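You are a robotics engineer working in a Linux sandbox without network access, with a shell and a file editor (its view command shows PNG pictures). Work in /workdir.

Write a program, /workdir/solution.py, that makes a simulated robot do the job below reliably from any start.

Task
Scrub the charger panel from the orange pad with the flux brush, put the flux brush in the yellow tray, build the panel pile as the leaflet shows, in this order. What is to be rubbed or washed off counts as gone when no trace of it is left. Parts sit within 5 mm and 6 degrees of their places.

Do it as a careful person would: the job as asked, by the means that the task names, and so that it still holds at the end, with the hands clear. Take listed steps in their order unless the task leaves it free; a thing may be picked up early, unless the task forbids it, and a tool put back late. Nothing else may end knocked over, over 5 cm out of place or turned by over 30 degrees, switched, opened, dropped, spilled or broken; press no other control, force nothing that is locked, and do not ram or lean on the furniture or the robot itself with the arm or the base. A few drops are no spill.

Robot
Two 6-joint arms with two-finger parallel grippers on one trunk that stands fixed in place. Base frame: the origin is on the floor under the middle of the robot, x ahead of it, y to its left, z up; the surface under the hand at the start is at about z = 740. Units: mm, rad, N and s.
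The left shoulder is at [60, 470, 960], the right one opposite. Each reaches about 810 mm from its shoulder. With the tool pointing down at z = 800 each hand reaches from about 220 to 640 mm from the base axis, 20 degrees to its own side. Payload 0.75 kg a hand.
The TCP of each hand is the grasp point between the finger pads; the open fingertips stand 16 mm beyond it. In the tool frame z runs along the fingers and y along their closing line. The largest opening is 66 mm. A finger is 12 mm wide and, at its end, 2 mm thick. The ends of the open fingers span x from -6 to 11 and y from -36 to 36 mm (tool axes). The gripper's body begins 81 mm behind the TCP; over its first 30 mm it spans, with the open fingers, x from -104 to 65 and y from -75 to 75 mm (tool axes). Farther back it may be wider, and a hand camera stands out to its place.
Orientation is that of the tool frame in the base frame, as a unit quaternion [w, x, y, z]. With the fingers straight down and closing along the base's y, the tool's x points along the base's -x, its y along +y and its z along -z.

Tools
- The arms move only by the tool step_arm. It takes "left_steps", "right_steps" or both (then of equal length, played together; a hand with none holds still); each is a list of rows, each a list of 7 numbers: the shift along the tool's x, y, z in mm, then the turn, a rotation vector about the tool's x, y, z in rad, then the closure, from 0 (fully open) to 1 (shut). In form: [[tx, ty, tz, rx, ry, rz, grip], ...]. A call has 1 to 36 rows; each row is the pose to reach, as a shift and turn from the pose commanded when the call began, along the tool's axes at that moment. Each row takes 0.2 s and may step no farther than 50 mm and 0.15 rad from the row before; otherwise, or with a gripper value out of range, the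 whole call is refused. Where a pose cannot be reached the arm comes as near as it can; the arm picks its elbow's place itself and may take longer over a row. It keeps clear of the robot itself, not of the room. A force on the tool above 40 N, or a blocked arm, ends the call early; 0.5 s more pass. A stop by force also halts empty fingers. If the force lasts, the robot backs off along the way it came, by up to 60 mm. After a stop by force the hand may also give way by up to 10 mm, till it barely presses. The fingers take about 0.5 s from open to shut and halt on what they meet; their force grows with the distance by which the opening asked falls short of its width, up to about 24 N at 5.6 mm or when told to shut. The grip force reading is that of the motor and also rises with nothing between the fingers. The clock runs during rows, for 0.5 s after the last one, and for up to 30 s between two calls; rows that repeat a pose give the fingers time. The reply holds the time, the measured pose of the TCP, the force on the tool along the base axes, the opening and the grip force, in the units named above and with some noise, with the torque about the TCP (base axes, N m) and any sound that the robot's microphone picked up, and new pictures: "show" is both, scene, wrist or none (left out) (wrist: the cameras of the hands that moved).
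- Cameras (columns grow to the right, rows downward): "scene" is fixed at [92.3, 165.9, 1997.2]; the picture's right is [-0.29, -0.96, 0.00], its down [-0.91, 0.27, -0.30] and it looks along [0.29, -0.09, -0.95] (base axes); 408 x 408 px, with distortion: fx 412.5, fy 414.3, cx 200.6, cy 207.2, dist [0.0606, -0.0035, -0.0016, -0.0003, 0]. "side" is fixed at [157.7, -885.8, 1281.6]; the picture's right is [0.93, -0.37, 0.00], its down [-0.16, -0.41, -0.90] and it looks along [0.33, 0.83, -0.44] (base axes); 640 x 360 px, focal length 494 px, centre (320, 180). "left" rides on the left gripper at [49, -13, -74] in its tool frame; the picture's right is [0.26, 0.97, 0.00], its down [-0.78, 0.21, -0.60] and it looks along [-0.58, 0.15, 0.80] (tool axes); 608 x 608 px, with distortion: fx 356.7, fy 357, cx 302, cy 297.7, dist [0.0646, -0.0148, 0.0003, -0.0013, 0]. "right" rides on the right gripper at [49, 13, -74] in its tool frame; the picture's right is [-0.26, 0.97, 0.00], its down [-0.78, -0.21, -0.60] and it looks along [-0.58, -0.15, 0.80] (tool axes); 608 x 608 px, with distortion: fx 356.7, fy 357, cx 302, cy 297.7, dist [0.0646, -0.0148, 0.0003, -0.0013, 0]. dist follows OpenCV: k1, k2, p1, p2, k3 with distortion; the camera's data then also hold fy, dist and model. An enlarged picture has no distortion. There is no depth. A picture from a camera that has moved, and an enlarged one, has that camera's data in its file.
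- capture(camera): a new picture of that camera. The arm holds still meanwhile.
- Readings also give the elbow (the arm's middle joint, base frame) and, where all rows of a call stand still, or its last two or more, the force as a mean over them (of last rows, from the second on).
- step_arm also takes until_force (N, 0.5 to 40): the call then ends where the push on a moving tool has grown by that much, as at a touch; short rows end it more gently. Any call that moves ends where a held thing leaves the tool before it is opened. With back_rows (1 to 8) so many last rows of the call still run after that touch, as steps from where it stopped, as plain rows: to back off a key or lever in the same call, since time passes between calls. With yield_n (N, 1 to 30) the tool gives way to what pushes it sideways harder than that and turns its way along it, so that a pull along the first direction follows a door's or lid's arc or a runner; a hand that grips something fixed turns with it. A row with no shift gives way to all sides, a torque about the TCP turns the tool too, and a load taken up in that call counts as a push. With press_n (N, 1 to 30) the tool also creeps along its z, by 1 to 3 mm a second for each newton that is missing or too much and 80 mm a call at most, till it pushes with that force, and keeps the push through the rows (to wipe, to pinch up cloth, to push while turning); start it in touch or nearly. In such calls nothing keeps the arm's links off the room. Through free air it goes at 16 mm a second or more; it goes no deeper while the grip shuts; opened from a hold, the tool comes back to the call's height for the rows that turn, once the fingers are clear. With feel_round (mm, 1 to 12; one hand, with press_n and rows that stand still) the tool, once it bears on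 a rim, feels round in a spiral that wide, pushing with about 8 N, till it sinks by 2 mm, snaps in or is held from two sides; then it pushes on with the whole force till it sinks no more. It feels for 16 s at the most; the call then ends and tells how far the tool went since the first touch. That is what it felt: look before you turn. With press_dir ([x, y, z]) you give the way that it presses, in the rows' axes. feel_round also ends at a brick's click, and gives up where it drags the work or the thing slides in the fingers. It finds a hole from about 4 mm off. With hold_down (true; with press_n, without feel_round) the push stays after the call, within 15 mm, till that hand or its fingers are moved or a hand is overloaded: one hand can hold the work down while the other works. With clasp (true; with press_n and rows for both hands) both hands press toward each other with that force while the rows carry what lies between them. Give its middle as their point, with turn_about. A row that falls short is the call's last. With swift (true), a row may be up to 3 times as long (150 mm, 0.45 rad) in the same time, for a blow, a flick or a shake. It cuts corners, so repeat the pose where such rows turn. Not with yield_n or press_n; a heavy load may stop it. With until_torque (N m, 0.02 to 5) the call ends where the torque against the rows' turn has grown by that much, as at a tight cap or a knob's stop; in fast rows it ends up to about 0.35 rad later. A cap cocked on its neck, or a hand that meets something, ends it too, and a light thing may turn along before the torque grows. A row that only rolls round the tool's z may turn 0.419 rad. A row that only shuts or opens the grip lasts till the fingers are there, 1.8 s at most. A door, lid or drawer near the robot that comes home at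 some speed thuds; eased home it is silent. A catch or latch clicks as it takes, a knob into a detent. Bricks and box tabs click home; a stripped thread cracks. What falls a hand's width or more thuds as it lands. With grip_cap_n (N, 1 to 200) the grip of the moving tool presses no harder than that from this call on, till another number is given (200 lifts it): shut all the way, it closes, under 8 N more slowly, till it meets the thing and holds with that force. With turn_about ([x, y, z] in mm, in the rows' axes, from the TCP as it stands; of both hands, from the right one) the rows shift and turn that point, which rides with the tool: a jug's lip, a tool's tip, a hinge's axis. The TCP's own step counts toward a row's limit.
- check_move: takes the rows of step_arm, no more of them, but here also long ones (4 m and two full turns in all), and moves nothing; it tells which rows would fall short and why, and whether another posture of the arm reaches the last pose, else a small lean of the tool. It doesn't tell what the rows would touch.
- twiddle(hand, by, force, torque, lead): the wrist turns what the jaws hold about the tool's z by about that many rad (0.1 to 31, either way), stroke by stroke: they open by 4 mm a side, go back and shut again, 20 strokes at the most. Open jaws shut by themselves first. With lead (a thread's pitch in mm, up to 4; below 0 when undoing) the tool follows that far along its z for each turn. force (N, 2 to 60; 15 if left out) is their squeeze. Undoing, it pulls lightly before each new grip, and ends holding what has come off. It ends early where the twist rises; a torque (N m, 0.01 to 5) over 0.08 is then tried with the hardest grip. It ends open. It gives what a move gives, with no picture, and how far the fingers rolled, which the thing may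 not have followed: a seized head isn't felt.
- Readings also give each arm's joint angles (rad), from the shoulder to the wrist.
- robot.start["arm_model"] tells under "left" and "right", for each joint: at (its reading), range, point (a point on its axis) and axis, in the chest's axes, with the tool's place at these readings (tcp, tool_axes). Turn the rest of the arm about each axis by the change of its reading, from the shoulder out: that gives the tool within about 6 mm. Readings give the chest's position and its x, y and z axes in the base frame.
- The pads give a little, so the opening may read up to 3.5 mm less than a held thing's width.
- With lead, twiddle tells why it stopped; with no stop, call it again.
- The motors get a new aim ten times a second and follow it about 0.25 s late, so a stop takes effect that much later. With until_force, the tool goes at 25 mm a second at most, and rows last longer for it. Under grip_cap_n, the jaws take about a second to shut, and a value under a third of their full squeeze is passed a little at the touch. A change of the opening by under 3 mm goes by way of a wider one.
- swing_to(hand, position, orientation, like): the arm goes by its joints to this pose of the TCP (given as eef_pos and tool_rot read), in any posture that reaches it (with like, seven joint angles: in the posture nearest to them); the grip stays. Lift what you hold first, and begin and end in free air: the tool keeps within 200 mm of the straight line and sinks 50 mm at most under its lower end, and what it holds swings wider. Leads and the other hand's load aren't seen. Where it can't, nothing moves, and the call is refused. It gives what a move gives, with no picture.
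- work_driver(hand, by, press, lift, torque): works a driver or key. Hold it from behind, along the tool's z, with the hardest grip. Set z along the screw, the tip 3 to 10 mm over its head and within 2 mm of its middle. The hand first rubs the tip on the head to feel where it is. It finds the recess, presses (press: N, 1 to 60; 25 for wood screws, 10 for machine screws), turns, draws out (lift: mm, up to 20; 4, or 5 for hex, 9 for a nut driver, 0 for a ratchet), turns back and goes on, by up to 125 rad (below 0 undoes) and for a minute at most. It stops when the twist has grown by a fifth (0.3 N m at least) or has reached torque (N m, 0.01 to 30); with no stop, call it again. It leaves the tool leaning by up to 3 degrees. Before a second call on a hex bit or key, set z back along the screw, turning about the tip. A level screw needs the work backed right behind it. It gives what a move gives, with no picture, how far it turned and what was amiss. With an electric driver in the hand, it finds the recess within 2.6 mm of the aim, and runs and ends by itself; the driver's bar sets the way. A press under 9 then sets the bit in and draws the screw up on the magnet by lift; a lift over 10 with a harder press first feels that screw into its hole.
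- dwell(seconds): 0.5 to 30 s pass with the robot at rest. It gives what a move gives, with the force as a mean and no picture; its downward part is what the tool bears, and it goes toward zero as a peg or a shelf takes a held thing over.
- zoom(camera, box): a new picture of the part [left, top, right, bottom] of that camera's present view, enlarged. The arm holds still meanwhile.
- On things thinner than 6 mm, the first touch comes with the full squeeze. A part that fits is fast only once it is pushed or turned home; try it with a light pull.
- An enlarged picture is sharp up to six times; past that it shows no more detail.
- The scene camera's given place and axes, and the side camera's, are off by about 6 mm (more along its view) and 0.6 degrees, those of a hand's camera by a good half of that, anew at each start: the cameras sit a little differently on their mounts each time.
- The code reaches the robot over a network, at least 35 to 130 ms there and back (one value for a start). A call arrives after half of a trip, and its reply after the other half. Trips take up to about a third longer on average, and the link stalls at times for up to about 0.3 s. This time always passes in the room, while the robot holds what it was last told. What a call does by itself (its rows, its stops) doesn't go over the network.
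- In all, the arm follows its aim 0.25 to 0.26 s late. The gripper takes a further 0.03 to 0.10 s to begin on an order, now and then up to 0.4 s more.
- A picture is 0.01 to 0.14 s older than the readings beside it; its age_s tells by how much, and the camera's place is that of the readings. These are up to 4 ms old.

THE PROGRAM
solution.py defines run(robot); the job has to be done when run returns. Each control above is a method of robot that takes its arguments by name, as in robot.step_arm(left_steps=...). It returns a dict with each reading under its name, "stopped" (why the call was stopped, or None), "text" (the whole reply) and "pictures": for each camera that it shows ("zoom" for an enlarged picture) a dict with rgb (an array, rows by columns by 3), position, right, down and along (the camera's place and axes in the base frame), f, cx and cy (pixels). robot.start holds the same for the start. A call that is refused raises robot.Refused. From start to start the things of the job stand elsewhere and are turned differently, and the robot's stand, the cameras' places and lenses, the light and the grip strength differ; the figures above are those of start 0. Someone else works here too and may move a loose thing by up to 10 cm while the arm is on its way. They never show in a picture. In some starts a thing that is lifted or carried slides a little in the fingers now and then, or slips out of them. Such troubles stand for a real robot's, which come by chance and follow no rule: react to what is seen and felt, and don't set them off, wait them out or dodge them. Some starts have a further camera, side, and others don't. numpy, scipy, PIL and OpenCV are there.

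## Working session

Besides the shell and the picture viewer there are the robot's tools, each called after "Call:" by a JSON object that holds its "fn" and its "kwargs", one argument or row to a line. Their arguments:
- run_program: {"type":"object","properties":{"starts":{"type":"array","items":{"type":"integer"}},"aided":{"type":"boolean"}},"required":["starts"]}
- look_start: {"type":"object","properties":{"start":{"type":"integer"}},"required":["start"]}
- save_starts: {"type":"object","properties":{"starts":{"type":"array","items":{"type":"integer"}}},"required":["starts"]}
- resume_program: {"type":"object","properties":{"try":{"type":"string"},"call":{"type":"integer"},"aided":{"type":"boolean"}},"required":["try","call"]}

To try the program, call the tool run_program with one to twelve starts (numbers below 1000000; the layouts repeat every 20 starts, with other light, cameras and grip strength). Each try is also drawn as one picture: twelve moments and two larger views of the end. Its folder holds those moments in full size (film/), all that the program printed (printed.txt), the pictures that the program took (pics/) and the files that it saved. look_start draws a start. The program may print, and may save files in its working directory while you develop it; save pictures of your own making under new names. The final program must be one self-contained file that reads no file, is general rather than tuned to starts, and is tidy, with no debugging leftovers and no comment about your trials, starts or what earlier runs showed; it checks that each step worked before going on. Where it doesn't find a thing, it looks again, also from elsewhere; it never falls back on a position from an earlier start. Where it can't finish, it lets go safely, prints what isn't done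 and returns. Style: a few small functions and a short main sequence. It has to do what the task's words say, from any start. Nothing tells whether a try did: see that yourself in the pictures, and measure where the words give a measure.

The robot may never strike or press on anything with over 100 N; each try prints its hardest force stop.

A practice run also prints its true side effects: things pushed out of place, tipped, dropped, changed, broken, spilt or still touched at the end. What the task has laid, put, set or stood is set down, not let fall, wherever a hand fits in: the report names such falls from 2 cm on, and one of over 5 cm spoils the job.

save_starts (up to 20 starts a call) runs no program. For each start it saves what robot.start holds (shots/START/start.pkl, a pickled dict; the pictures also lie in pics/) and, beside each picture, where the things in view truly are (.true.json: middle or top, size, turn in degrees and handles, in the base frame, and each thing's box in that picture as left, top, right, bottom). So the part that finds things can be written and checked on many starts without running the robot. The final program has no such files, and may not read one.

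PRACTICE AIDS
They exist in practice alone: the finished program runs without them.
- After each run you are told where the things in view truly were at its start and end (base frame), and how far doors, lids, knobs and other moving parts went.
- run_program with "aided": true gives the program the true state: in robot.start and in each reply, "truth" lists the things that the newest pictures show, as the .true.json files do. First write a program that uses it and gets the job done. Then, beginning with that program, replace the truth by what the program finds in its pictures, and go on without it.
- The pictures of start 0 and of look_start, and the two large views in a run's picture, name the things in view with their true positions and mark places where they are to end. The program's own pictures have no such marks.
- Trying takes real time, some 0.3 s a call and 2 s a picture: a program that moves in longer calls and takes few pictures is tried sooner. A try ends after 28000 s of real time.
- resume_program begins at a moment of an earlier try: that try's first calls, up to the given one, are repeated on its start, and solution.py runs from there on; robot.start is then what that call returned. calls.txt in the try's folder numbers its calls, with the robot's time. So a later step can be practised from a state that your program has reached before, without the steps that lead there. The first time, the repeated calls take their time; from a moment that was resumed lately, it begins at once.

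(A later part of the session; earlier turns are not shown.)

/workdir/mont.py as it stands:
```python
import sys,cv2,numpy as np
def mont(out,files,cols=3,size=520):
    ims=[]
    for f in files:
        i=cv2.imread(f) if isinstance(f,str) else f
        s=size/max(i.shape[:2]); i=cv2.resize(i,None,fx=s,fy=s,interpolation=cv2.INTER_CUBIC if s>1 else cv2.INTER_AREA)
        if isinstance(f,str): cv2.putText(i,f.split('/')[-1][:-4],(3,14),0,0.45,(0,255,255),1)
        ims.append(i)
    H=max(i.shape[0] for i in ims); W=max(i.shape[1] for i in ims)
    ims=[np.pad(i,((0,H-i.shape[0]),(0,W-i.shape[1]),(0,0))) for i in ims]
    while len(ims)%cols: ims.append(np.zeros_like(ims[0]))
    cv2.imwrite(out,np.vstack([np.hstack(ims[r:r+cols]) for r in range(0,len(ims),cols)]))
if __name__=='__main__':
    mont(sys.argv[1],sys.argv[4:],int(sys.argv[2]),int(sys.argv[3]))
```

Call:
{"fn": "run_program", "kwargs": {
  "starts": [60,61,63,66,56,52]
}}

```text
start 60: the program ran to its end; ended at 959 s after 518 calls; force stops 0; side effects: none; picture: runs/043_start60/film.png
truly, at the start (base frame, mm): flux brush middle [371.0, -242.0, 747.0], turned 96.0 degrees; charger panel middle [389.0, 37.0, 754.0], turned 95.0 degrees; yellow tray top [584.0, -382.0, 744.0], turned -83.0 degrees; panel carrier middle [575.0, 34.0, 778.0], turned -89.0 degrees; charger panel middle [477.0, -185.0, 749.0], turned 85.0 degrees; charger panel middle [608.0, -192.0, 749.0], turned -86.0 degrees; separator sheet middle [588.0, 379.0, 838.0], turned -2.0 degrees; charger panel middle [375.0, 246.0, 749.0], turned 67.0 degrees; charger panel middle [509.0, 246.0, 749.0], turned -88.0 degrees; separator sheet middle [589.0, 419.0, 838.0], turned -2.0 degrees; charger panel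 middle [647.0, 260.0, 749.0], turned -106.0 degrees; cardboard cover middle [591.0, 462.0, 838.0], turned -2.0 degrees; orange pad middle [389.0, 37.0, 742.0], turned -87.0 degrees
truly, at the end (base frame, mm): flux brush middle [585.0, -379.0, 751.0], turned -175.0 degrees; charger panel middle [528.0, 33.0, 796.0], turned -89.0 degrees; yellow tray top [584.0, -382.0, 744.0], turned -83.0 degrees; panel carrier middle [575.0, 34.0, 778.0], turned -89.0 degrees; charger panel middle [621.0, 35.0, 796.0], turned -89.0 degrees; charger panel middle [527.0, 34.0, 775.0], turned -89.0 degrees; separator sheet middle [573.0, 35.0, 765.0], turned -89.0 degrees; charger panel middle [620.0, 36.0, 775.0], turned -89.0 degrees; charger panel middle [622.0, 35.0, 755.0], turned -89.0 degrees; separator sheet middle [575.0, 35.0, 785.0], turned -89.0 degrees; charger panel middle [529.0, 33.0, 755.0], turned -88.0 degrees; cardboard cover middle [573.0, 34.0, 807.0], turned -89.0 degrees
truly, parts that move: bottom left small parts cabinet drawer slides from 0 (shut) to 125 (open) mm: 0 at the start, 0 to 0 on the way, 0 at the end; bottom second small parts cabinet drawer slides from 0 (shut) to 125 (open) mm: 0 at the start, 0 to 0 on the way, 0 at the end
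look 133 panel 79/79 [-0.  0. -0.  0. -0.  0.]
off panel [ 0.67 46.8  46.4   0.    0.   -0.06]
next move [530.4  40.6 786.4   0.    0.   -1.5] ['left', 6, '']
look 134 panel 66/67 [ 1.4 -0.1  0.5  0.3 -0.5 -0. ]
look 135 panel 37/39 [ 0.   0.4  0.  -0.  -0.3  0. ]
landed t=892 off [ 0.4  0.1 -0.   0.3 -0.  -0.1] F [-1.5, 1.1, 4.6]
   then t=892 off [ 0.4  0.1 -0.   0.3 -0.  -0.1] F [-1.5, 1.1, 4.6]
width 22.6
look 136 panel 33/33 [ 0.   0.2 -0.  -0.2  0.  -0.2]
look 137 carrier 20/20 [-0.1 -0.1  0.   0.   0.  -0.1]
look 138 panel 33/33 [ 0.1 -0.  -0.1 -0.  -0.8 -0.1]
look 139 panel 26/26 [-0.6 -0.2 -0.   0.   0.   0.3]
look 140 panel 24/24 [ 0.1 -0.  -0.   0.   0.   0.1]
over goal t=905 off [-0.3 -0.3  0.2 -0.2 -0.1 -0. ] F [14.2, -16.5, -6.1]
landed t=907 off [-0.  -1.3  2.4 -0.4 -0.1  0. ] F [-4.6, 4.8, 2.8]
   then t=908 off [ 0.5 -0.8  0.5  0.  -0.1 -0.1] F [-12.5, 14.5, 2.4]
look 141 carrier 26/26 [ 0.  -0.1  0.   0.  -0.  -0. ]
off carrier [-0.  0.  0. -0. -0.  0.]
look 142 panel 79/79 [ 0.3 -0.8 -0.   0.  -0.  -0.3]
off panel [  0.72 -45.75  46.4    0.     0.    -0.27]
look 143 panel 79/79 [ 0.1 -0.  -0.   0.  -0.   0. ]
off panel [ 0.65 46.88 46.4   0.    0.01 -0.02]
===== step 8 t=917.3 calls=492 cpu=167 wall=00:29:43
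left Pinch(point=(0, 93, 0), inward=(0, -1, 0), span=172, sink=11, angle=np.float64(0.0), side=-1) 10.0 22.0
look 144 cover 14/14 [-0.1  0.1  0.  -0.1 -0.   0.6]
at sheet t=928 off [ 0.5 -0.1 -0.5  0.1 -0.1  0.2] F [1.7, 0.0, 4.4]
width 2.7
look 145 carrier 19/19 [-0. -0.  0.  0. -0. -0.]
look 146 cover 27/32 [ 0.6 -0.8 -0.2 -0.1  0.1  0.1]
above t=941 off [ 0.1  0.2  0.7 -0.3 -0.   0.1] F [6.3, -12.0, -10.7]
down t=943 off [ 0.6  1.3  0.2 -0.1  0.2  0.1] F [-5.4, 9.2, 5.4]
down t=944 off [ 0.2  0.4 -0.4  0.1  0.1  0.2] F [-4.3, 9.8, 6.1]
low t=947 off [ 0.2  0.9  0.5  0.2 -0.3  0.1] F [1.1, -1.4, -7.7]
snap 147
free t=950 off [ 0.7  0.1  0.8  0.1 -0.3 -0. ] F [1.6, -0.7, 3.5]
look 148 carrier 26/26 [ 0.  0.  0.  0. -0.  0.]
off carrier [0. 0. 0. 0. 0. 0.]
look 149 cover 27/34 [-1.   0.5 -0.   0.   0.   0.1]
off cover [ -0.48  -1.03  66.6  180.     0.15  -0.  ]
===== step 9 t=957.0 calls=513 cpu=170 wall=00:30:51
look 150 carrier 26/26 [-0.  0.  0.  0. -0.  0.]
look 151 holder 18/18 [ 0.   1.7 -0.   0.   0.   0.7]
look 152 tray 26/28 [-0.  0. -0.  0.  0.  0.]
look 153 pad 28/28 [ 0.6 -0.5 -0.   0.   0.  -0.5]
look 154 brush 29/44 [ 0.2 -0.4 -0.  -0.   0.  -0.1]
The panel is scrubbed, the brush lies in the tray and the pile is built.

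start 61: the program ran to its end; ended at 875 s after 473 calls; force stops 0; side effects: none; picture: runs/043_start61/film.png
truly, at the start (base frame, mm): flux brush middle [367.0, -262.0, 747.0], turned 90.0 degrees; charger panel middle [370.0, 33.0, 754.0], turned 90.0 degrees; yellow tray top [600.0, -373.0, 744.0], turned -76.0 degrees; panel carrier middle [598.0, 46.0, 778.0], turned -88.0 degrees; charger panel middle [486.0, -175.0, 749.0], turned -93.0 degrees; charger panel middle [625.0, -176.0, 749.0], turned 76.0 degrees; separator sheet middle [573.0, 388.0, 838.0], turned -10.0 degrees; charger panel middle [373.0, 266.0, 749.0], turned -84.0 degrees; charger panel middle [503.0, 265.0, 749.0], turned -89.0 degrees; separator sheet middle [580.0, 427.0, 838.0], turned -10.0 degrees; charger panel middle [641.0, 265.0, 749.0], turned -87.0 degrees; cardboard cover middle [588.0, 470.0, 838.0], turned -10.0 degrees; orange pad middle [370.0, 33.0, 742.0], turned -92.0 degrees
truly, at the end (base frame, mm): flux brush middle [600.0, -377.0, 751.0], turned -168.0 degrees; charger panel middle [551.0, 48.0, 796.0], turned -88.0 degrees; yellow tray top [600.0, -373.0, 744.0], turned -76.0 degrees; panel carrier middle [598.0, 46.0, 778.0], turned -88.0 degrees; charger panel middle [551.0, 44.0, 775.0], turned -88.0 degrees; charger panel middle [644.0, 50.0, 796.0], turned -88.0 degrees; separator sheet middle [596.0, 47.0, 765.0], turned -88.0 degrees; charger panel middle [644.0, 48.0, 775.0], turned -88.0 degrees; charger panel middle [644.0, 49.0, 755.0], turned -88.0 degrees; separator sheet middle [596.0, 47.0, 785.0], turned -88.0 degrees; charger panel middle [550.0, 44.0, 755.0], turned -88.0 degrees; cardboard cover middle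 [596.0, 47.0, 807.0], turned -88.0 degrees
truly, parts that move: bottom right small parts cabinet drawer slides from 0 (shut) to 125 (open) mm: 0 at the start, 0 to 0 on the way, 0 at the end; bottom third small parts cabinet drawer slides from 0 (shut) to 125 (open) mm: 0 at the start, 0 to 0 on the way, 0 at the end; bottom left small parts cabinet drawer slides from 0 (shut) to 125 (open) mm: 0 at the start, 0 to 0 on the way, 0 at the end
[ 0.  0. -0. -0.  0. -0.]
off panel [-1.76 47.85 46.4  -0.   -0.    0.4 ]
next move [373.9  32.8 745.    0.   -0.   -1.6] ['left', 7, '']
look 116 panel 66/71 [-1.1  0.1  0.2  0.4 -0.4 -0. ]
look 117 panel 32/35 [ 0.1 -0.1  0.2 -0.2 -0.2 -0. ]
landed t=807 off [ 0.5 -0.   0.2 -0.2 -0.1 -0.1] F [0.8, -1.5, 4.5]
   then t=807 off [ 0.5 -0.   0.2 -0.2 -0.1 -0.1] F [0.8, -1.5, 4.5]
width 22.7
look 118 panel 21/22 [-0.2  1.1 -0.7 -0.1  0.5  0.3]
look 119 carrier 21/21 [-0.4 -0.6  0.  -0.  -0.   0.3]
look 120 panel 18/20 [-0.2 -0.2 -0.3 -0.1  0.7  0. ]
look 121 panel 32/32 [ 1.5  0.5 -0.  -0.  -0.   0. ]
look 122 panel 31/32 [-0.9  0.2 -0.  -0.   0.   0.2]
over goal t=825 off [-0.2 -0.3 -0.5 -0.   0.  -0.2] F [16.2, -15.2, -6.0]
landed t=827 off [-0.6  0.5 -0.   0.   0.2  0.4] F [-2.1, 1.9, 3.8]
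   then t=827 off [-0.6  0.5 -0.   0.   0.2  0.4] F [-2.1, 1.9, 3.8]
look 123 carrier 35/35 [ 0. -0.  0.  0. -0. -0.]
off carrier [ 0.  0.  0.  0. -0. -0.]
look 124 panel 79/79 [ 0.2  3.1 -0.  -0.   0.   0.1]
off panel [ -3.07 -45.76  46.4   -0.    -0.     0.07]
look 125 panel 79/79 [-0. -0. -0. -0.  0.  0.]
off panel [-1.78 47.81 46.4  -0.   -0.    0.44]
===== step 8 t=836.5 calls=448 cpu=158 wall=00:27:39
left Pinch(point=(0, 93, 0), inward=(0, -1, 0), span=172, sink=11, angle=np.float64(0.0), side=-1) 10.0 22.0
look 126 cover 14/16 [ 1.8  2.   0.2 -0.2  0.   0.3]
at sheet t=845 off [-0.8  0.7  0.2  0.1  0.2  0.3] F [1.3, 0.1, 4.3]
width 3.0
look 127 carrier 20/21 [ 0.2 -1.1  0.  -0.   0.  -0.1]
look 128 cover 27/32 [-1.  -0.3  0.4  0.1  0.3  0.1]
above t=858 off [-0.4 -0.  -0.9  0.2  0.1  0.2] F [5.3, -9.1, -9.6]
down t=860 off [-0.3 -0.8 -0.3  0.3 -0.  -0.1] F [-5.7, 9.5, 6.0]
down t=861 off [-0.1 -1.5  2.  -0.1 -0.3 -0.2] F [-4.1, 8.0, 5.2]
low t=864 off [-1.3 -0.9  1.4  0.3 -0.2 -0.2] F [-0.1, -1.6, -7.3]
snap 129
free t=867 off [ 1.5  0.   2.3 -0.  -0.4  0.2] F [0.1, -1.0, 3.3]
look 130 carrier 25/25 [ 0.1 -0.7  0.   0.   0.  -0.1]
off carrier [ 0.  0.  0.  0. -0. -0.]
look 131 cover 32/34 [-1.5  1.2 -0.  -0.   0.  -0.2]
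off cover [  -1.91   -1.48   66.6  -180.      0.12   -0.  ]
===== step 9 t=873.7 calls=468 cpu=160 wall=00:28:38
look 132 carrier 25/25 [-0.   0.4  0.   0.   0.   0. ]
look 133 holder 17/17 [ 0.1  1.9 -0.  -0.   0.   0.4]
look 134 tray 27/27 [-0.4 -0.1 -0.   0.   0.   0.2]
look 135 pad 28/28 [ 0.1 -0.1 -0.  -0.   0.  -1.4]
look 136 brush 44/44 [-0.1 -0.1 -0.  -0.   0.  -0.1]
The panel is scrubbed, the brush lies in the tray and the pile is built.

start 63: the program ran to its end; ended at 997 s after 547 calls; force stops 0; side effects: none; picture: runs/043_start63/film.png
truly, at the start (base frame, mm): flux brush middle [369.0, -303.0, 747.0], turned 103.0 degrees; charger panel middle [385.0, -81.0, 754.0], turned 88.0 degrees; yellow tray top [621.0, -478.0, 744.0], turned -74.0 degrees; panel carrier middle [584.0, -54.0, 778.0], turned -90.0 degrees; charger panel middle [520.0, -286.0, 749.0], turned -93.0 degrees; charger panel middle [660.0, -270.0, 749.0], turned -74.0 degrees; separator sheet middle [469.0, 282.0, 838.0], turned -1.0 degrees; charger panel middle [374.0, 152.0, 749.0], turned -106.0 degrees; charger panel middle [514.0, 173.0, 749.0], turned -91.0 degrees; separator sheet middle [470.0, 322.0, 838.0], turned -1.0 degrees; charger panel middle [686.0, 168.0, 749.0], turned -100.0 degrees; cardboard cover middle [470.0, 366.0, 838.0], turned -1.0 degrees; orange pad middle [385.0, -81.0, 742.0], turned -94.0 degrees
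truly, at the end (base frame, mm): flux brush middle [622.0, -479.0, 751.0], turned -164.0 degrees; charger panel middle [539.0, -53.0, 796.0], turned -90.0 degrees; yellow tray top [621.0, -478.0, 744.0], turned -74.0 degrees; panel carrier middle [584.0, -54.0, 778.0], turned -90.0 degrees; charger panel middle [538.0, -54.0, 755.0], turned -91.0 degrees; charger panel middle [629.0, -54.0, 755.0], turned -90.0 degrees; separator sheet middle [583.0, -53.0, 765.0], turned -90.0 degrees; charger panel middle [629.0, -52.0, 775.0], turned -91.0 degrees; charger panel middle [630.0, -58.0, 796.0], turned -90.0 degrees; separator sheet middle [584.0, -54.0, 785.0], turned -91.0 degrees; charger panel middle [536.0, -55.0, 775.0], turned -91.0 degrees; cardboard cover middle [585.0, -54.0, 807.0], turned -91.0 degrees
truly, parts that move: bottom third small parts cabinet drawer slides from 0 (shut) to 125 (open) mm: 0 at the start, 0 to 0 on the way, 0 at the end; bottom right small parts cabinet drawer slides from 0 (shut) to 125 (open) mm: 0 at the start, 0 to 0 on the way, 0 at the end; bottom second small parts cabinet drawer slides from 0 (shut) to 125 (open) mm: 0 at the start, 0 to 0 on the way, 0 at the end; bottom left small parts cabinet drawer slides from 0 (shut) to 125 (open) mm: 0 at the start, 0 to 0 on the way, 0 at the end
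anel 79/79 [-0.  0.  0.  0.  0. -0.]
off panel [ 2.38 47.64 46.4  -0.    0.    0.42]
next move [385.9 -90.9 745.    0.   -0.   -1.6] ['right', 6, '']
look 130 panel 56/59 [ 1.  -1.3  0.6  0.5  0.1  0. ]
look 131 panel 30/32 [ 0.8  1.   1.3  0.5  0.6 -0. ]
landed t=929 off [ 0.3 -1.1 -0.5 -0.1  0.1  0.1] F [1.0, 0.5, 4.5]
   then t=929 off [ 0.3 -1.1 -0.5 -0.1  0.1  0.1] F [1.0, 0.5, 4.5]
width 22.8
look 132 panel 16/20 [-0.4 -0.2 -1.  -0.2 -0.9  0.1]
look 133 carrier 13/13 [-0.3  0.6  0.  -0.  -0.  -0.4]
look 134 panel 19/21 [-0.2 -0.  -0.  -0.1  0.5 -0. ]
look 135 panel 28/29 [-2.1  0.4  0.  -0.  -0.  -0.4]
look 136 panel 29/29 [ 0.1 -1.1 -0.  -0.   0.   0.1]
over goal t=945 off [-1.2 -0.3 -4.  -0.1  0.1  0.1] F [9.0, 5.6, 1.6]
landed t=946 off [ 0.4  0.8  0.6  0.2 -0.3  0.1] F [-19.9, -13.5, 0.8]
   then t=946 off [ 0.4  0.8  0.6  0.2 -0.3  0.1] F [-19.9, -13.5, 0.8]
look 137 carrier 25/25 [ 0.  0.  0.  0. -0.  0.]
off carrier [ 0.  0. -0.  0.  0. -0.]
look 138 panel 79/79 [2.  1.7 0.  0.  0.  0.3]
off panel [ -1.69 -44.04  46.4   -0.     0.     0.26]
look 139 panel 79/79 [-0.  0.  0.  0.  0.  0.]
off panel [ 2.41 47.61 46.4  -0.    0.    0.43]
===== step 8 t=955.1 calls=519 cpu=281 wall=00:32:07
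left Pinch(point=(0, 93, 0), inward=(0, -1, 0), span=172, sink=11, angle=np.float64(0.3490658503988659), side=-1) 10.0 22.0
look 140 cover 11/12 [-0.2 -1.5 -0.1  0.1  0.  -0.2]
at sheet t=966 off [-0.9  1.2 -1.3 -0.   0.5  0.2] F [-3.5, 1.1, 1.8]
width 3.0
look 141 carrier 17/18 [ 0.1 -0.   0.  -0.  -0.  -0. ]
look 142 cover 29/31 [ 5.   2.6 -0.8  0.2 -0.   0.4]
above t=980 off [ 0.4 -0.1  0.6 -0.1 -0.1  0.3] F [3.9, -6.7, -4.8]
down t=982 off [-0.4 -0.8  2.2 -0.7 -0.3 -0.1] F [-4.5, 8.4, 4.6]
down t=983 off [ 0.4  0.4 -1.  -0.1  0.1 -0. ] F [-5.6, 11.0, 6.9]
low t=986 off [-0.6  0.2 -6.4  0.5  0.4 -0.2] F [0.8, -2.5, -7.5]
snap 143
free t=988 off [ 1.9  3.3 -1.9  0.3  0.1  0.2] F [4.9, -10.0, -5.9]
look 144 carrier 24/25 [-0. -0.  0.  0. -0.  0.]
off carrier [0. 0. 0. 0. 0. 0.]
look 145 cover 30/34 [ 1.8  1.3 -0.  -0.  -0.  -0.5]
off cover [  -1.38    1.84   66.6  -180.      0.77   -0.  ]
===== step 9 t=995.0 calls=542 cpu=284 wall=00:33:13
look 146 carrier 24/25 [-0. -0.  0.  0.  0.  0.]
look 147 holder 17/18 [-0.8  0.  -0.  -0.  -0.  -0.3]
look 148 tray 28/28 [ 0. -0. -0.  0.  0.  0.]
look 149 pad 28/28 [-0.1 -0.   0.   0.  -0.  -1.6]
look 150 brush 44/44 [-0.1 -0.3 -0.  -0.   0.  -0.1]
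The panel is scrubbed, the brush lies in the tray and the pile is built.

start 66: the program ran to its end; ended at 1063 s after 594 calls; force stops 0; side effects: none; picture: runs/043_start66/film.png
truly, at the start (base frame, mm): flux brush middle [357.0, -217.0, 747.0], turned 90.0 degrees; charger panel middle [389.0, 27.0, 754.0], turned 87.0 degrees; yellow tray top [496.0, -392.0, 744.0], turned -93.0 degrees; panel carrier middle [589.0, 41.0, 778.0], turned 104.0 degrees; charger panel middle [460.0, -189.0, 749.0], turned -82.0 degrees; charger panel middle [645.0, -213.0, 749.0], turned -79.0 degrees; separator sheet middle [473.0, 387.0, 838.0], turned 1.0 degrees; charger panel middle [375.0, 223.0, 749.0], turned -92.0 degrees; charger panel middle [509.0, 273.0, 749.0], turned -94.0 degrees; separator sheet middle [472.0, 427.0, 838.0], turned 1.0 degrees; charger panel middle [637.0, 277.0, 749.0], turned -94.0 degrees; cardboard cover middle [471.0, 471.0, 838.0], turned 1.0 degrees; orange pad middle [389.0, 27.0, 742.0], turned -95.0 degrees; sheet holder middle [472.0, 431.0, 762.0], turned -89.0 degrees; yellow tray middle [496.0, -392.0, 750.0], turned -93.0 degrees
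truly, at the end (base frame, mm): flux brush middle [496.0, -392.0, 751.0], turned 175.0 degrees; charger panel middle [634.0, 49.0, 796.0], turned 104.0 degrees; yellow tray top [496.0, -392.0, 744.0], turned -93.0 degrees; panel carrier middle [589.0, 41.0, 778.0], turned 104.0 degrees; charger panel middle [635.0, 51.0, 755.0], turned 104.0 degrees; charger panel middle [636.0, 51.0, 775.0], turned 104.0 degrees; separator sheet middle [590.0, 41.0, 765.0], turned -76.0 degrees; charger panel middle [544.0, 29.0, 775.0], turned 104.0 degrees; charger panel middle [544.0, 29.0, 755.0], turned 103.0 degrees; separator sheet middle [589.0, 40.0, 785.0], turned -76.0 degrees; charger panel middle [545.0, 29.0, 796.0], turned 104.0 degrees; cardboard cover middle [588.0, 40.0, 807.0], turned -76.0 degrees
truly, parts that move: bottom right small parts cabinet drawer slides from 0 (shut) to 125 (open) mm: 0 at the start, 0 to 0 on the way, 0 at the end; bottom third small parts cabinet drawer slides from 0 (shut) to 125 (open) mm: 0 at the start, 0 to 0 on the way, 0 at the end; bottom left small parts cabinet drawer slides from 0 (shut) to 125 (open) mm: 0 at the start, 0 to 0 on the way, 0 at the end; third left small parts cabinet drawer slides from 0 (shut) to 125 (open) mm: 0 at the start, 0 to 0 on the way, 0 at the end

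off panel [-0.77 44.86 46.4   0.   -0.    0.55]
next move [390.2  23.  745.    0.   -0.    1.5] ['left', 22, '']
look 142 panel 57/62 [0.4 2.9 0.7 0.3 0.4 0.3]
look 143 panel 36/38 [ 1.5 -0.   1.1 -0.2 -0.7 -0.2]
landed t=994 off [-0.5 -0.5  0.4 -0.2 -0.1 -0.1] F [-5.0, 8.5, 7.0]
   then t=994 off [-0.5 -0.5  0.4 -0.2 -0.1 -0.1] F [-5.0, 8.5, 7.0]
width 22.9
look 144 panel 15/18 [-0.4 -0.5 -0.3 -0.1  0.1 -0.3]
look 145 carrier 23/23 [ 0.3 -0.9 -0.  -0.  -0.   0. ]
look 146 panel 15/19 [-0.2 -0.1 -0.1  0.3  0.1  0.3]
look 147 panel 36/36 [-1.5 -0.8  0.   0.   0.   0.1]
look 148 panel 37/37 [-0.4  0.4  0.   0.   0.   0. ]
over goal t=1011 off [-0.5  0.1 -0.6  0.1  0.1 -0.2] F [0.1, -0.8, -1.1]
landed t=1012 off [ 0.2  0.5  2.2  0.4 -0.2 -0.4] F [-11.3, 10.5, 7.7]
   then t=1013 off [ 2.2 -1.4  3.5  0.1 -0.6 -0.4] F [-16.5, 14.6, 7.2]
look 149 carrier 35/35 [ 0.  -0.1  0.  -0.  -0.  -0. ]
off carrier [0. 0. 0. 0. 0. 0.]
look 150 panel 79/79 [ 1.3 -2.1  0.   0.  -0.   0.2]
off panel [ -2.29 -46.77  46.4   -0.    -0.     0.2 ]
look 151 panel 79/79 [ 0.1 -0.  -0.   0.   0.  -0.1]
off panel [-0.73 44.8  46.4   0.   -0.    0.5 ]
===== step 8 t=1022.5 calls=567 cpu=226 wall=00:32:25
left Pinch(point=(0, 93, 0), inward=(0, -1, 0), span=172, sink=11, angle=np.float64(0.3490658503988659), side=-1) 10.0 22.0
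look 152 cover 11/12 [ 0.2 -1.7  0.  -0.3 -0.  -0.9]
at sheet t=1030 off [-0.2 -0.4 -0.4 -0.1  0.1  0. ] F [2.3, -1.5, 5.0]
width 2.8
look 153 carrier 19/19 [-0.3  0.6  0.  -0.   0.   0.1]
look 154 cover 27/31 [-0.1 -1.4 -0.3 -0.1  0.4 -0.2]
above t=1046 off [ 0.6  0.5  0.5 -0.2  0.   0.2] F [-0.9, -0.2, -1.9]
down t=1047 off [-0.2 -0.9  2.  -0.2 -0.3 -0.1] F [-2.0, 3.9, 3.5]
down t=1048 off [-0.1  0.3  2.2  0.  -0.1 -0.2] F [-7.1, 10.9, 6.8]
low t=1052 off [-0.7 -1.4  0.6  0.   0.  -0.2] F [0.2, -1.8, -8.9]
snap 155
free t=1054 off [ 0.4 -0.4  1.7 -0.  -0.3 -0.1] F [1.8, -2.1, 4.1]
look 156 carrier 25/25 [-0.2  0.6  0.  -0.   0.   0.1]
off carrier [ 0.  0.  0. -0.  0.  0.]
look 157 cover 33/34 [ 0.2 -1.9 -0.   0.  -0.   0.1]
off cover [ -2.57   0.21  66.6    0.03 180.    -0.  ]
===== step 9 t=1061.2 calls=589 cpu=228 wall=00:33:30
look 158 carrier 25/25 [ 0.1 -0.1  0.  -0.   0.  -0. ]
look 159 holder 17/18 [-0.7  0.8 -0.  -0.   0.  -0.7]
look 160 tray 27/27 [-0.2 -0.1 -0.   0.   0.   0.1]
look 161 pad 28/28 [ 0.8 -0.5 -0.   0.   0.  -1.7]
look 162 brush 44/44 [-0.1 -0.  -0.  -0.   0.  -0.1]
The panel is scrubbed, the brush lies in the tray and the pile is built.

start 56: the program ran to its end; ended at 1052 s after 572 calls; force stops 0; side effects: none; picture: runs/043_start56/film.png
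truly, at the start (base frame, mm): flux brush middle [342.0, -208.0, 747.0], turned 89.0 degrees; charger panel middle [321.0, 56.0, 754.0], turned 92.0 degrees; yellow tray top [476.0, -394.0, 744.0], turned -81.0 degrees; panel carrier middle [540.0, 40.0, 778.0], turned -167.0 degrees; charger panel middle [453.0, -208.0, 749.0], turned -99.0 degrees; charger panel middle [576.0, -189.0, 749.0], turned -85.0 degrees; separator sheet middle [517.0, 378.0, 838.0], turned -5.0 degrees; charger panel middle [317.0, 378.0, 749.0], turned -99.0 degrees; charger panel middle [453.0, 265.0, 749.0], turned -89.0 degrees; separator sheet middle [520.0, 418.0, 838.0], turned -5.0 degrees; charger panel middle [577.0, 261.0, 749.0], turned -87.0 degrees; cardboard cover middle [524.0, 461.0, 838.0], turned -5.0 degrees; orange pad middle [321.0, 56.0, 742.0], turned -90.0 degrees; sheet holder middle [521.0, 421.0, 762.0], turned -95.0 degrees; yellow tray middle [476.0, -394.0, 750.0], turned -81.0 degrees
truly, at the end (base frame, mm): flux brush middle [479.0, -396.0, 751.0], turned -174.0 degrees; charger panel middle [410.0, -24.0, 773.0], turned 95.0 degrees; yellow tray top [476.0, -394.0, 744.0], turned -81.0 degrees; panel carrier middle [540.0, 40.0, 778.0], turned -167.0 degrees; charger panel middle [549.0, -4.0, 755.0], turned -166.0 degrees; charger panel middle [550.0, -2.0, 775.0], turned -167.0 degrees; separator sheet middle [539.0, 41.0, 765.0], turned 13.0 degrees; charger panel middle [529.0, 87.0, 755.0], turned -168.0 degrees; charger panel middle [549.0, -3.0, 796.0], turned -167.0 degrees; separator sheet middle [541.0, 41.0, 785.0], turned -167.0 degrees; charger panel middle [531.0, 84.0, 775.0], turned -167.0 degrees; cardboard cover middle [524.0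, 461.0, 838.0], turned -5.0 degrees
truly, parts that move: bottom right small parts cabinet drawer slides from 0 (shut) to 125 (open) mm: 0 at the start, 0 to 0 on the way, 0 at the end; bottom third small parts cabinet drawer slides from 0 (shut) to 125 (open) mm: 0 at the start, 0 to 0 on the way, 0 at the end; third right small parts cabinet drawer slides from 0 (shut) to 125 (open) mm: 0 at the start, 0 to 0 on the way, 0 at the end; bottom second small parts cabinet drawer slides from 0 (shut) to 125 (open) mm: 0 at the start, 0 to 0 on the way, 0 at the end; bottom left small parts cabinet drawer slides from 0 (shut) to 125 (open) mm: 0 at the start, 0 to 0 on the way, 0 at the end; third third small parts cabinet drawer slides from 0 (shut) to 125 (open) mm: 0 at the start, 0 to 0 on the way, 0 at the end; third left small parts cabinet drawer slides from 0 (shut) to 125 (open) mm: 0 at the start, 0 to 0 on the way, 0 at the end; second left small parts cabinet drawer slides from 0 (shut) to 125 (open) mm: 0 at the start, 0 to 0 on the way, 0 at the end
nel 15/79 [0. 0. 0. 0. 0. 0.]
look 157 panel 25/72 [0. 0. 0. 0. 0. 0.]
look 158 panel 11/79 [0. 0. 0. 0. 0. 0.]
look 159 panel 2/59 [0. 0. 0. 0. 0. 0.]
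look 160 panel 6/59 [0. 0. 0. 0. 0. 0.]
look 161 panel 1/59 [0. 0. 0. 0. 0. 0.]
look 162 panel 3/53 [0. 0. 0. 0. 0. 0.]
look 163 panel 2/59 [0. 0. 0. 0. 0. 0.]
look 164 panel 6/59 [0. 0. 0. 0. 0. 0.]
look 165 panel 1/59 [0. 0. 0. 0. 0. 0.]
The panel was not found again.
next move [326.9  52.  743.6   0.    0.    1.6] ['left', 6, '']
look 166 panel 8/57 [-1.   0.1 -5.   0.4 -0.8 -0.5]
look 167 panel 7/49 [-1.2  5.3 -5.9  0.6 -0.6 -1.1]
Trouble: the panel is not where it was.
look 168 carrier 18/26 [-0.  0.  0. -0. -0. -0.]
look 169 holder 44/46 [ 0. -0. -0.  0. -0.  0.]
look 170 tray 27/27 [ 0.1 -0.2 -0.   0.   0.   0.2]
look 171 pad 28/28 [-0.1 -0.  -0.   0.   0.  -0. ]
look 172 panel 14/79 [ 0.   1.2 -0.   0.   0.  -0.1]
look 173 panel 79/79 [ 0. -0.  0. -0. -0.  0.]
look 174 brush 37/44 [-0.1  0.  -0.  -0.   0.   0. ]
look 175 panel 14/79 [0. 0. 0. 0. 0. 0.]
look 176 panel 25/72 [0. 0. 0. 0. 0. 0.]
look 177 panel 11/79 [0. 0. 0. 0. 0. 0.]
look 178 panel 3/59 [0. 0. 0. 0. 0. 0.]
look 179 panel 6/59 [0. 0. 0. 0. 0. 0.]
look 180 panel 1/59 [0. 0. 0. 0. 0. 0.]
look 181 panel 0/0 [0. 0. 0. 0. 0. 0.]
look 182 panel 2/59 [0. 0. 0. 0. 0. 0.]
look 183 panel 6/59 [0. 0. 0. 0. 0. 0.]
look 184 panel 1/59 [0. 0. 0. 0. 0. 0.]
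The panel was not found again.
next move [326.9  52.  743.6   0.    0.    1.6] ['left', 6, '']
look 185 panel 7/57 [ 0.5  0.3 -3.5 -0.3 -0.2  0.1]
look 186 panel 9/75 [ 2.1  2.  -2.2 -0.8  0.3 -0.1]
Trouble: the panel is not where it was.
look 187 carrier 18/26 [ 0.  0.  0. -0. -0.  0.]
look 188 holder 44/46 [-0.  0. -0.  0. -0. -0.]
look 189 tray 28/28 [-0.1  0.1 -0.   0.   0.  -0.1]
look 190 pad 28/28 [ 0.1 -0.  -0.   0.   0.  -0. ]
look 191 panel 14/79 [-0.3  0.5 -0.   0.   0.   0.1]
look 192 panel 79/79 [ 0.  0.  0. -0. -0. -0.]
look 193 brush 37/44 [-0.  0. -0. -0.  0.  0.]
look 194 panel 15/79 [0. 0. 0. 0. 0. 0.]
look 195 panel 25/73 [0. 0. 0. 0. 0. 0.]
look 196 panel 11/79 [0. 0. 0. 0. 0. 0.]
look 197 panel 2/59 [0. 0. 0. 0. 0. 0.]
look 198 panel 6/59 [0. 0. 0. 0. 0. 0.]
look 199 panel 1/59 [0. 0. 0. 0. 0. 0.]
look 200 panel 11/79 [0. 0. 0. 0. 0. 0.]
look 201 panel 2/59 [0. 0. 0. 0. 0. 0.]
look 202 panel 6/59 [0. 0. 0. 0. 0. 0.]
look 203 panel 1/59 [0. 0. 0. 0. 0. 0.]
The panel was not found again.
Not done: laying the top panels; laying the cover; checking that all has stayed in its place

start 52: the program ran to its end; ended at 952 s after 547 calls; force stops 0; side effects: none; picture: runs/043_start52/film.png
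truly, at the start (base frame, mm): flux brush middle [322.0, -85.0, 747.0], turned 90.0 degrees; charger panel middle [346.0, 132.0, 754.0], turned 83.0 degrees; yellow tray top [596.0, -299.0, 744.0], turned -88.0 degrees; panel carrier middle [548.0, 140.0, 778.0], turned -83.0 degrees; charger panel middle [418.0, -103.0, 749.0], turned -94.0 degrees; charger panel middle [594.0, -130.0, 749.0], turned 41.0 degrees; separator sheet middle [549.0, 484.0, 838.0], turned -3.0 degrees; charger panel middle [340.0, 416.0, 749.0], turned -96.0 degrees; charger panel middle [453.0, 365.0, 749.0], turned -89.0 degrees; separator sheet middle [551.0, 524.0, 838.0], turned -3.0 degrees; charger panel middle [599.0, 372.0, 749.0], turned -85.0 degrees; cardboard cover middle [553.0, 568.0, 838.0], turned -3.0 degrees; orange pad middle [346.0, 132.0, 742.0], turned -99.0 degrees; sheet holder middle [551.0, 528.0, 762.0], turned -93.0 degrees; yellow tray middle [596.0, -299.0, 750.0], turned -88.0 degrees
truly, at the end (base frame, mm): flux brush middle [596.0, -300.0, 751.0], turned 180.0 degrees; charger panel middle [501.0, 131.0, 796.0], turned -83.0 degrees; yellow tray top [596.0, -299.0, 744.0], turned -88.0 degrees; panel carrier middle [548.0, 140.0, 778.0], turned -83.0 degrees; charger panel middle [592.0, 145.0, 775.0], turned -83.0 degrees; charger panel middle [594.0, 146.0, 796.0], turned -83.0 degrees; separator sheet middle [546.0, 140.0, 765.0], turned -83.0 degrees; charger panel middle [501.0, 135.0, 775.0], turned -83.0 degrees; charger panel middle [501.0, 137.0, 755.0], turned -83.0 degrees; separator sheet middle [547.0, 140.0, 785.0], turned -83.0 degrees; charger panel middle [593.0, 145.0, 755.0], turned -83.0 degrees; cardboard cover middle [546.0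, 140.0, 807.0], turned -83.0 degrees
truly, parts that move: bottom left small parts cabinet drawer slides from 0 (shut) to 125 (open) mm: 0 at the start, 0 to 0 on the way, 0 at the end; bottom second small parts cabinet drawer slides from 0 (shut) to 125 (open) mm: 0 at the start, 0 to 0 on the way, 0 at the end; bottom right small parts cabinet drawer slides from 0 (shut) to 125 (open) mm: 0 at the start, 0 to 0 on the way, 0 at the end
 [ 0.  0.  0. -0. -0. -0.]
off panel [-0.41 48.12 46.4  -0.    0.    0.06]
next move [342.4 127.6 745.   -0.   -0.    1.4] ['left', 3, '']
look 125 panel 64/67 [ 0.9 -0.6 -0.5 -0.1 -0.6 -0.1]
look 126 panel 35/37 [-0.6 -0.1  0.2 -0.   0.1  0.1]
landed t=879 off [ 0.2  0.9  0.9 -0.2  0.   0.2] F [0.3, -1.7, 5.6]
   then t=879 off [ 0.2  0.9  0.9 -0.2  0.   0.2] F [0.3, -1.7, 5.6]
width 22.9
look 127 panel 24/25 [ 0.3  0.1  0.6 -0.2  0.3  0.1]
look 128 carrier 25/25 [ 0.  -0.4  0.  -0.  -0.   0. ]
look 129 panel 25/26 [ 0.8  0.2  0.4  0.8 -2.3  0.3]
look 130 panel 38/38 [-1.7 -0.3 -0.1  0.   0.  -0.2]
look 131 panel 42/43 [ 0.   0.4  0.  -0.   0.   0.1]
over goal t=898 off [-0.6  0.4 -0.2  0.1 -0.1  0.1] F [1.0, -1.2, 3.0]
landed t=899 off [ 0.9 -1.5  2.1 -0.4 -0.4  0.2] F [-3.0, 1.5, 4.9]
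   then t=900 off [-0.2 -0.8  1.4 -0.1  0.1 -0.2] F [-16.8, 11.3, 2.0]
look 132 carrier 35/35 [ 0.  0.  0. -0. -0. -0.]
off carrier [ 0.  0.  0.  0. -0.  0.]
look 133 panel 79/79 [ 0.3 -3.1  0.  -0.   0.  -0.2]
off panel [  3.15 -46.13  46.4   -0.     0.    -0.19]
look 134 panel 79/79 [-0.1  0.   0.  -0.   0.  -0. ]
off panel [-0.41 48.04 46.4  -0.    0.    0.05]
===== step 8 t=909.2 calls=520 cpu=110 wall=00:27:25
left Pinch(point=(0, 93, 0), inward=(0, -1, 0), span=172, sink=11, angle=np.float64(0.0), side=-1) 10.0 22.0
look 135 cover 14/16 [-0.1  1.4 -0.   0.5 -0.  -0.1]
at sheet t=920 off [-0.4  0.6 -1.5  0.1  0.3  0.2] F [5.4, 0.4, -4.6]
width 2.8
look 136 carrier 20/21 [ 0.1  0.9  0.  -0.   0.   0.1]
look 137 cover 30/32 [-2.  -0.1  0.1 -0.  -0.5 -0. ]
above t=934 off [-0.2 -0.4  0.5 -0.2 -0.1  0.1] F [2.2, -5.8, -3.9]
down t=936 off [-0.4 -0.6 -0.6  0.  -0.  -0.1] F [-4.9, 7.1, 6.1]
down t=937 off [ 0.3  0.2 -0.5 -0.  -0.1 -0. ] F [-3.7, 7.8, 5.3]
low t=940 off [-0.1  0.4  1.  -0.3 -0.3 -0.1] F [0.6, -1.2, -7.9]
snap 138
free t=943 off [-0.1  0.8  0.  -0.1  0.2  0.3] F [2.3, -1.9, 2.7]
look 139 carrier 25/25 [-0.1  0.9  0.  -0.   0.   0.1]
off carrier [-0. -0.  0. -0.  0. -0.]
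look 140 cover 33/34 [-0.6 -0.2 -0.   0.   0.   0.1]
off cover [   1.     -0.59   66.6  -180.      0.11    0.  ]
===== step 9 t=950.0 calls=542 cpu=113 wall=00:28:25
look 141 carrier 25/25 [-0.  -0.1  0.  -0.   0.   0. ]
look 142 holder 17/18 [ 0.9  1.  -0.  -0.   0.  -0.1]
look 143 tray 26/28 [-0. -0. -0.  0.  0.  0.]
look 144 pad 28/28 [ 0.8 -0.9 -0.   0.   0.  -1.3]
look 145 brush 43/44 [-0.1 -0.1 -0.  -0.   0.  -0.1]
The panel is scrubbed, the brush lies in the tray and the pile is built.
```

```bash
cd /workdir && sed -n '/===== step 7/,$p' runs/043_start56/printed.txt | cut -c1-170 | head -70
```

```text
===== step 7 t=687.5 calls=359 cpu=83 wall=00:20:55
next move [460.7 261.  740.   -0.    0.   -1.6] ['left', 10, '']
look 88 panel 70/71 [-0.5 -0.  -0.6 -0.  -0.1  0.2]
look 89 panel 39/39 [-0.   0.1  0.6 -0.   0.  -0.1]
landed t=702 off [ 0.4  0.3  1.4 -0.4 -0.2  0.4] F [-2.5, 1.0, 4.6]
   then t=702 off [ 0.4  0.3  1.4 -0.4 -0.2  0.4] F [-2.5, 1.0, 4.6]
width 22.9
look 90 panel 34/34 [ 0.3  1.4 -0.5 -0.1 -0.4 -0.2]
look 91 carrier 17/17 [ 0.1 -0.1  0.  -0.  -0.   0. ]
look 92 panel 33/34 [ 0.1  0.5 -1.8  4.2 -0.1  0.1]
look 93 panel 17/17 [ 0.9 -0.3 -0.   0.  -0.  -0. ]
look 94 panel 24/24 [-0.9  0.8 -0.   0.  -0.   0.1]
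over goal t=735 off [ 0.4 -0.9  1.6 -0.1  0.1  0.2] F [13.6, -10.0, -6.6]
landed t=737 off [-0.8  0.4  0.   0.  -0.  -0. ] F [-6.8, 4.6, 3.3]
   then t=737 off [-0.8  0.4  0.   0.  -0.  -0. ] F [-6.8, 4.6, 3.3]
look 95 carrier 26/26 [ 0. -0.  0. -0. -0.  0.]
off carrier [ 0. -0.  0.  0.  0.  0.]
look 96 panel 79/79 [-0.4  0.4 -0.   0.  -0.   0.1]
off panel [ 0.3  45.52 46.4  -0.    0.    0.11]
next turn_over [326.   53.5 762.6  -2.2  -2.2  -0. ] ['left', '', '', '', '', '']
turn left Pinch(point=(80, -32, 0.8), inward=(-1, 0, 0), span=160, sink=0, angle=0.0, side=1) 35.0 [326.41  53.62 745.     0.    -0.     1.59] 20.0 29.999999999999996
look 97 panel 51/51 [ 1.1 -3.5 -2.1 -0.3  0.2  0. ]
look 98 panel 38/39 [ 0.4  0.1  0.4 -0.1  0.1 -0.1]
under t=769 off [ 0.9  0.1 -1.3  0.   0.2  0.1] F [-5.0, 6.3, 9.6]
snap 99
risen t=773 off [-0.4  0.4 -2.2 -0.   0.6  0.2] F [-0.9, 0.9, -9.4]
snap 100
width 1.9
snap 101
look 102 pad 17/17 [ 0.8 -0.5 -0.   0.   0.  -2.2]
look 103 panel 74/77 [ 2.4 -3.5 -1.5  0.6 -0.4  0.9]
above t=788 off [ 0.1 -0.1  0.6  0.1 -0.2 -0. ] F [-2.2, 1.4, -8.7]
down t=790 off [ 0.8  0.  -0.5 -0.  -0.2  0.1] F [-6.7, 3.4, 5.1]
down t=791 off [ 0.8  0.2 -0.5  0.  -0.2  0.2] F [-6.7, 4.1, 7.7]
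low t=794 off [ 0.4 -0.4  1.5 -0.3 -0.2 -0.1] F [-2.7, 1.7, -7.5]
snap 104
free t=795 off [ 1.5 -2.2  1.1 -0.3 -0.5  0.1] F [7.3, -4.1, -11.9]
look 105 panel 73/79 [ 1.  -1.4 -0.   0.   0.  -0.6]
look 106 carrier 26/26 [-0. -0.  0. -0. -0. -0.]
off carrier [ 0. -0.  0. -0. -0.  0.]
look 107 panel 79/79 [-0.  0. -0.  0. -0.  0.]
off panel [ 0.29 45.52 46.4  -0.    0.    0.12]
next move [327.4  52.2 745.    0.   -0.    1.6] ['left', 6, '']
look 108 panel 63/68 [-1.  -0.4 -1.8  0.1  0.1  0.2]
look 109 panel 38/42 [ 0.5  0.2  0.5  0.2  0.4 -0. ]
landed t=824 off [-0.8  0.3  1.4 -0.1  0.1  0.1] F [-8.1, 10.8, 5.4]
   then t=824 off [-0.8  0.3  1.4 -0.1  0.1  0.1] F [-8.1, 10.8, 5.4]
width 22.8
look 110 panel 33/36 [ 0.7 -1.1  0.   0.1  0.   0.1]
Trouble: the left arm stopped: stopped in row 13 (left hand): the held thing left the tool; the commanded pose is now the measured one.
look 111 carrier 18/26 [ 0.2  0.   0.  -0.  -0.   0.1]
look 112 holder 44/46 [-0.7  0.3 -0.   0.  -0.  -1.1]
look 113 tray 28/28 [-0.   0.2 -0.   0.   0.   0. ]
look 114 pad 28/28 [ 0.5 -0.6 -0.   0.   0.  -2.3]
look 115 panel 14/79 [-0.6 -1.  -0.   0.   0.  -0.1]
look 116 panel 79/79 [ 0.2 -0.1  0.   0.  -0.  -0.4]
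look 117 brush 35/44 [ 0.3 -0.4 -0.  -0.   0.   0.2]
look 118 panel 14/79 [0. 0. 0. 0. 0. 0.]
look 119 panel 24/73 [0. 0. 0. 0. 0. 0.]
look 120 panel 11/79 [0. 0. 0. 0. 0. 0.]
look 121 panel 2/59 [0. 0. 0. 0. 0. 0.]
look 122 panel 6/59 [0. 0. 0. 0. 0. 0.]
look 123 panel 1/59 [0. 0. 0. 0. 0. 0.]
look 124 panel 1/45 [0. 0. 0. 0. 0. 0.]
look 125 panel 2/59 [0. 0. 0. 0. 0. 0.]
look 126 panel 7/59 [0. 0. 0. 0. 0. 0.]
look 127 panel 1/59 [0. 0. 0. 0. 0. 0.]
The panel was not found again.
next move [326.9  52.  743.6   0.    0.    1.6] ['left', 6, '']
look 128 panel 7/65 [ 0.6  1.7 -2.9  0.3 -0.4  0.1]
```

View /workdir/runs/043_start56/film.png

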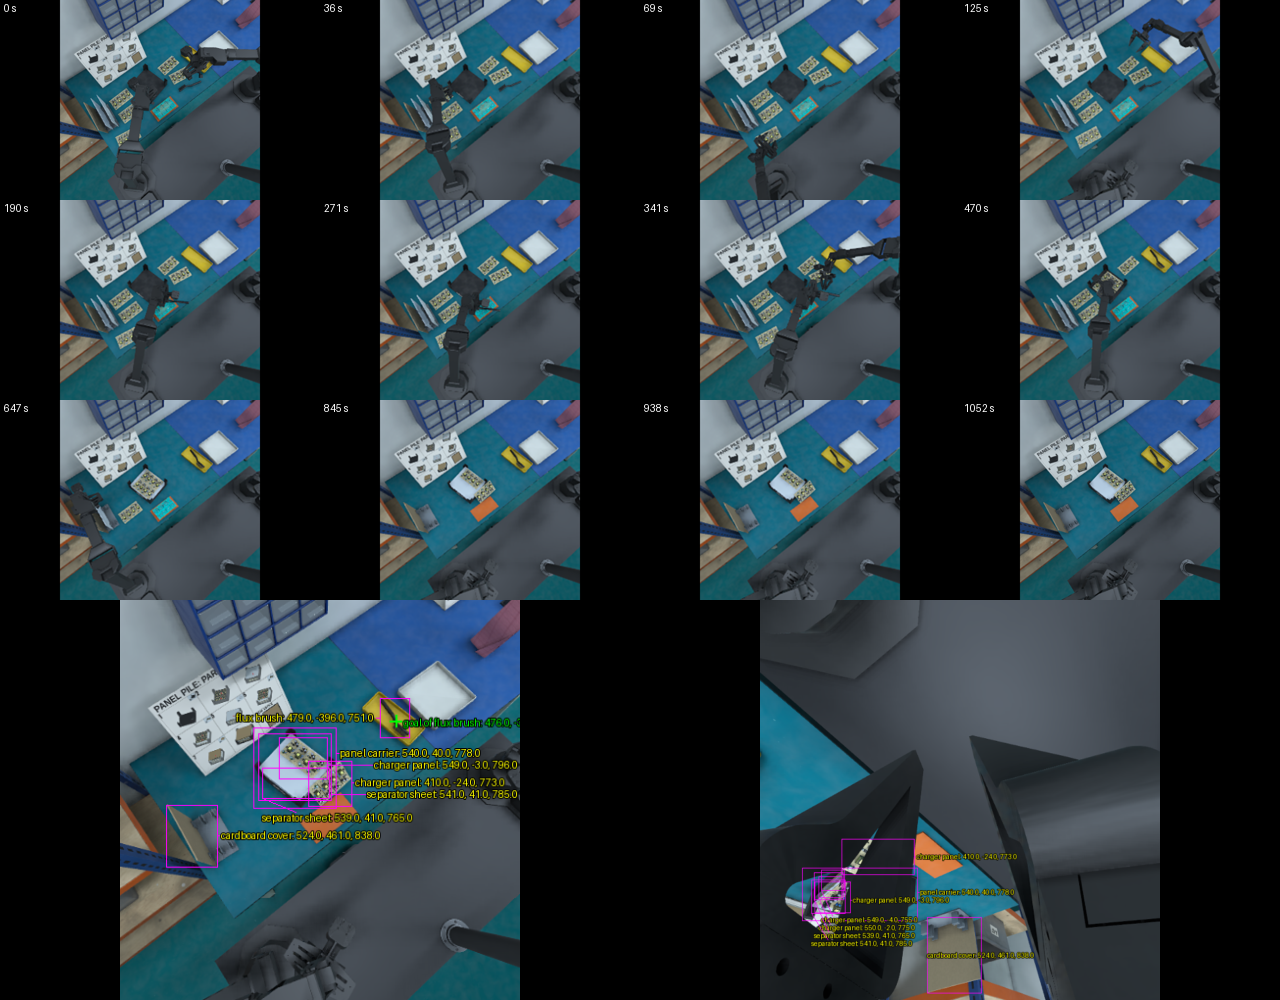

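```bash
cd /workdir/runs && grep -H -E "^Trouble" 03[1-9]*/printed.txt 04*/printed.txt | cut -c1-150 | sed 's/\/printed.txt:Trouble//' | uniq -c | head -70; cd ..; python mont.py /tmp/m.png 2 640 runs/043_start56/look111.jpg runs/043_start56/look119.jpg
```

```text
      2 031_start21: the brush is not where it was.
      1 031_start44: the carrier is not where it was.
      1 031_start44: the panel is not where it was.
      5 033_start26: the panel is not where it was.
      4 033_start30: the fingers missed the brush.
      1 033_start31: the panel is not where it was.
      1 033_start31: the panel does not lie in its place.
      6 033_start31: the panel is not where it was.
      1 034_start25: the left arm stopped: stopped in row 13 (left hand): the force on the tool passed its limit at 62 N (the readings are
      1 034_start25: the panel is not where it was.
      1 034_start25: the carrier is not where it was.
      1 034_start38: the left arm stopped: stopped in row 3 (left hand): the force on the tool passed its limit at 40 N (the readings are 
      1 034_start46: the panel is not where it was.
      1 034_start50: the left arm stopped: stopped in row 8 (left hand): the held thing left the tool; the commanded pose is now the measu
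      5 034_start50: the brush was not found again.
      1 035_start27: the carrier is not where it was.
      4 035_start27: no way to bring a panel to the carrier.
      1 035_start29: the left hand could not be calibrated.
      1 035_start29: the carrier is not where it was.
      1 035_start29: the left arm stopped: stopped in row 8 (left hand): the held thing left the tool; the commanded pose is now the measu
      1 035_start41: the panel has slipped out of the fingers.
      1 035_start41: the carrier is not where it was.
      1 036_start27: the carrier is not where it was.
      1 037_start53: the fingers missed the panel.
      1 037_start54: the right arm stopped: stopped in row 12 (right hand): the held thing left the tool; the commanded pose is now the me
      1 037_start55: the brush is not where it was.
      1 043_start56: the left arm stopped: stopped in row 13 (left hand): the held thing left the tool; the commanded pose is now the meas
      4 043_start56: the panel is not where it was.
```

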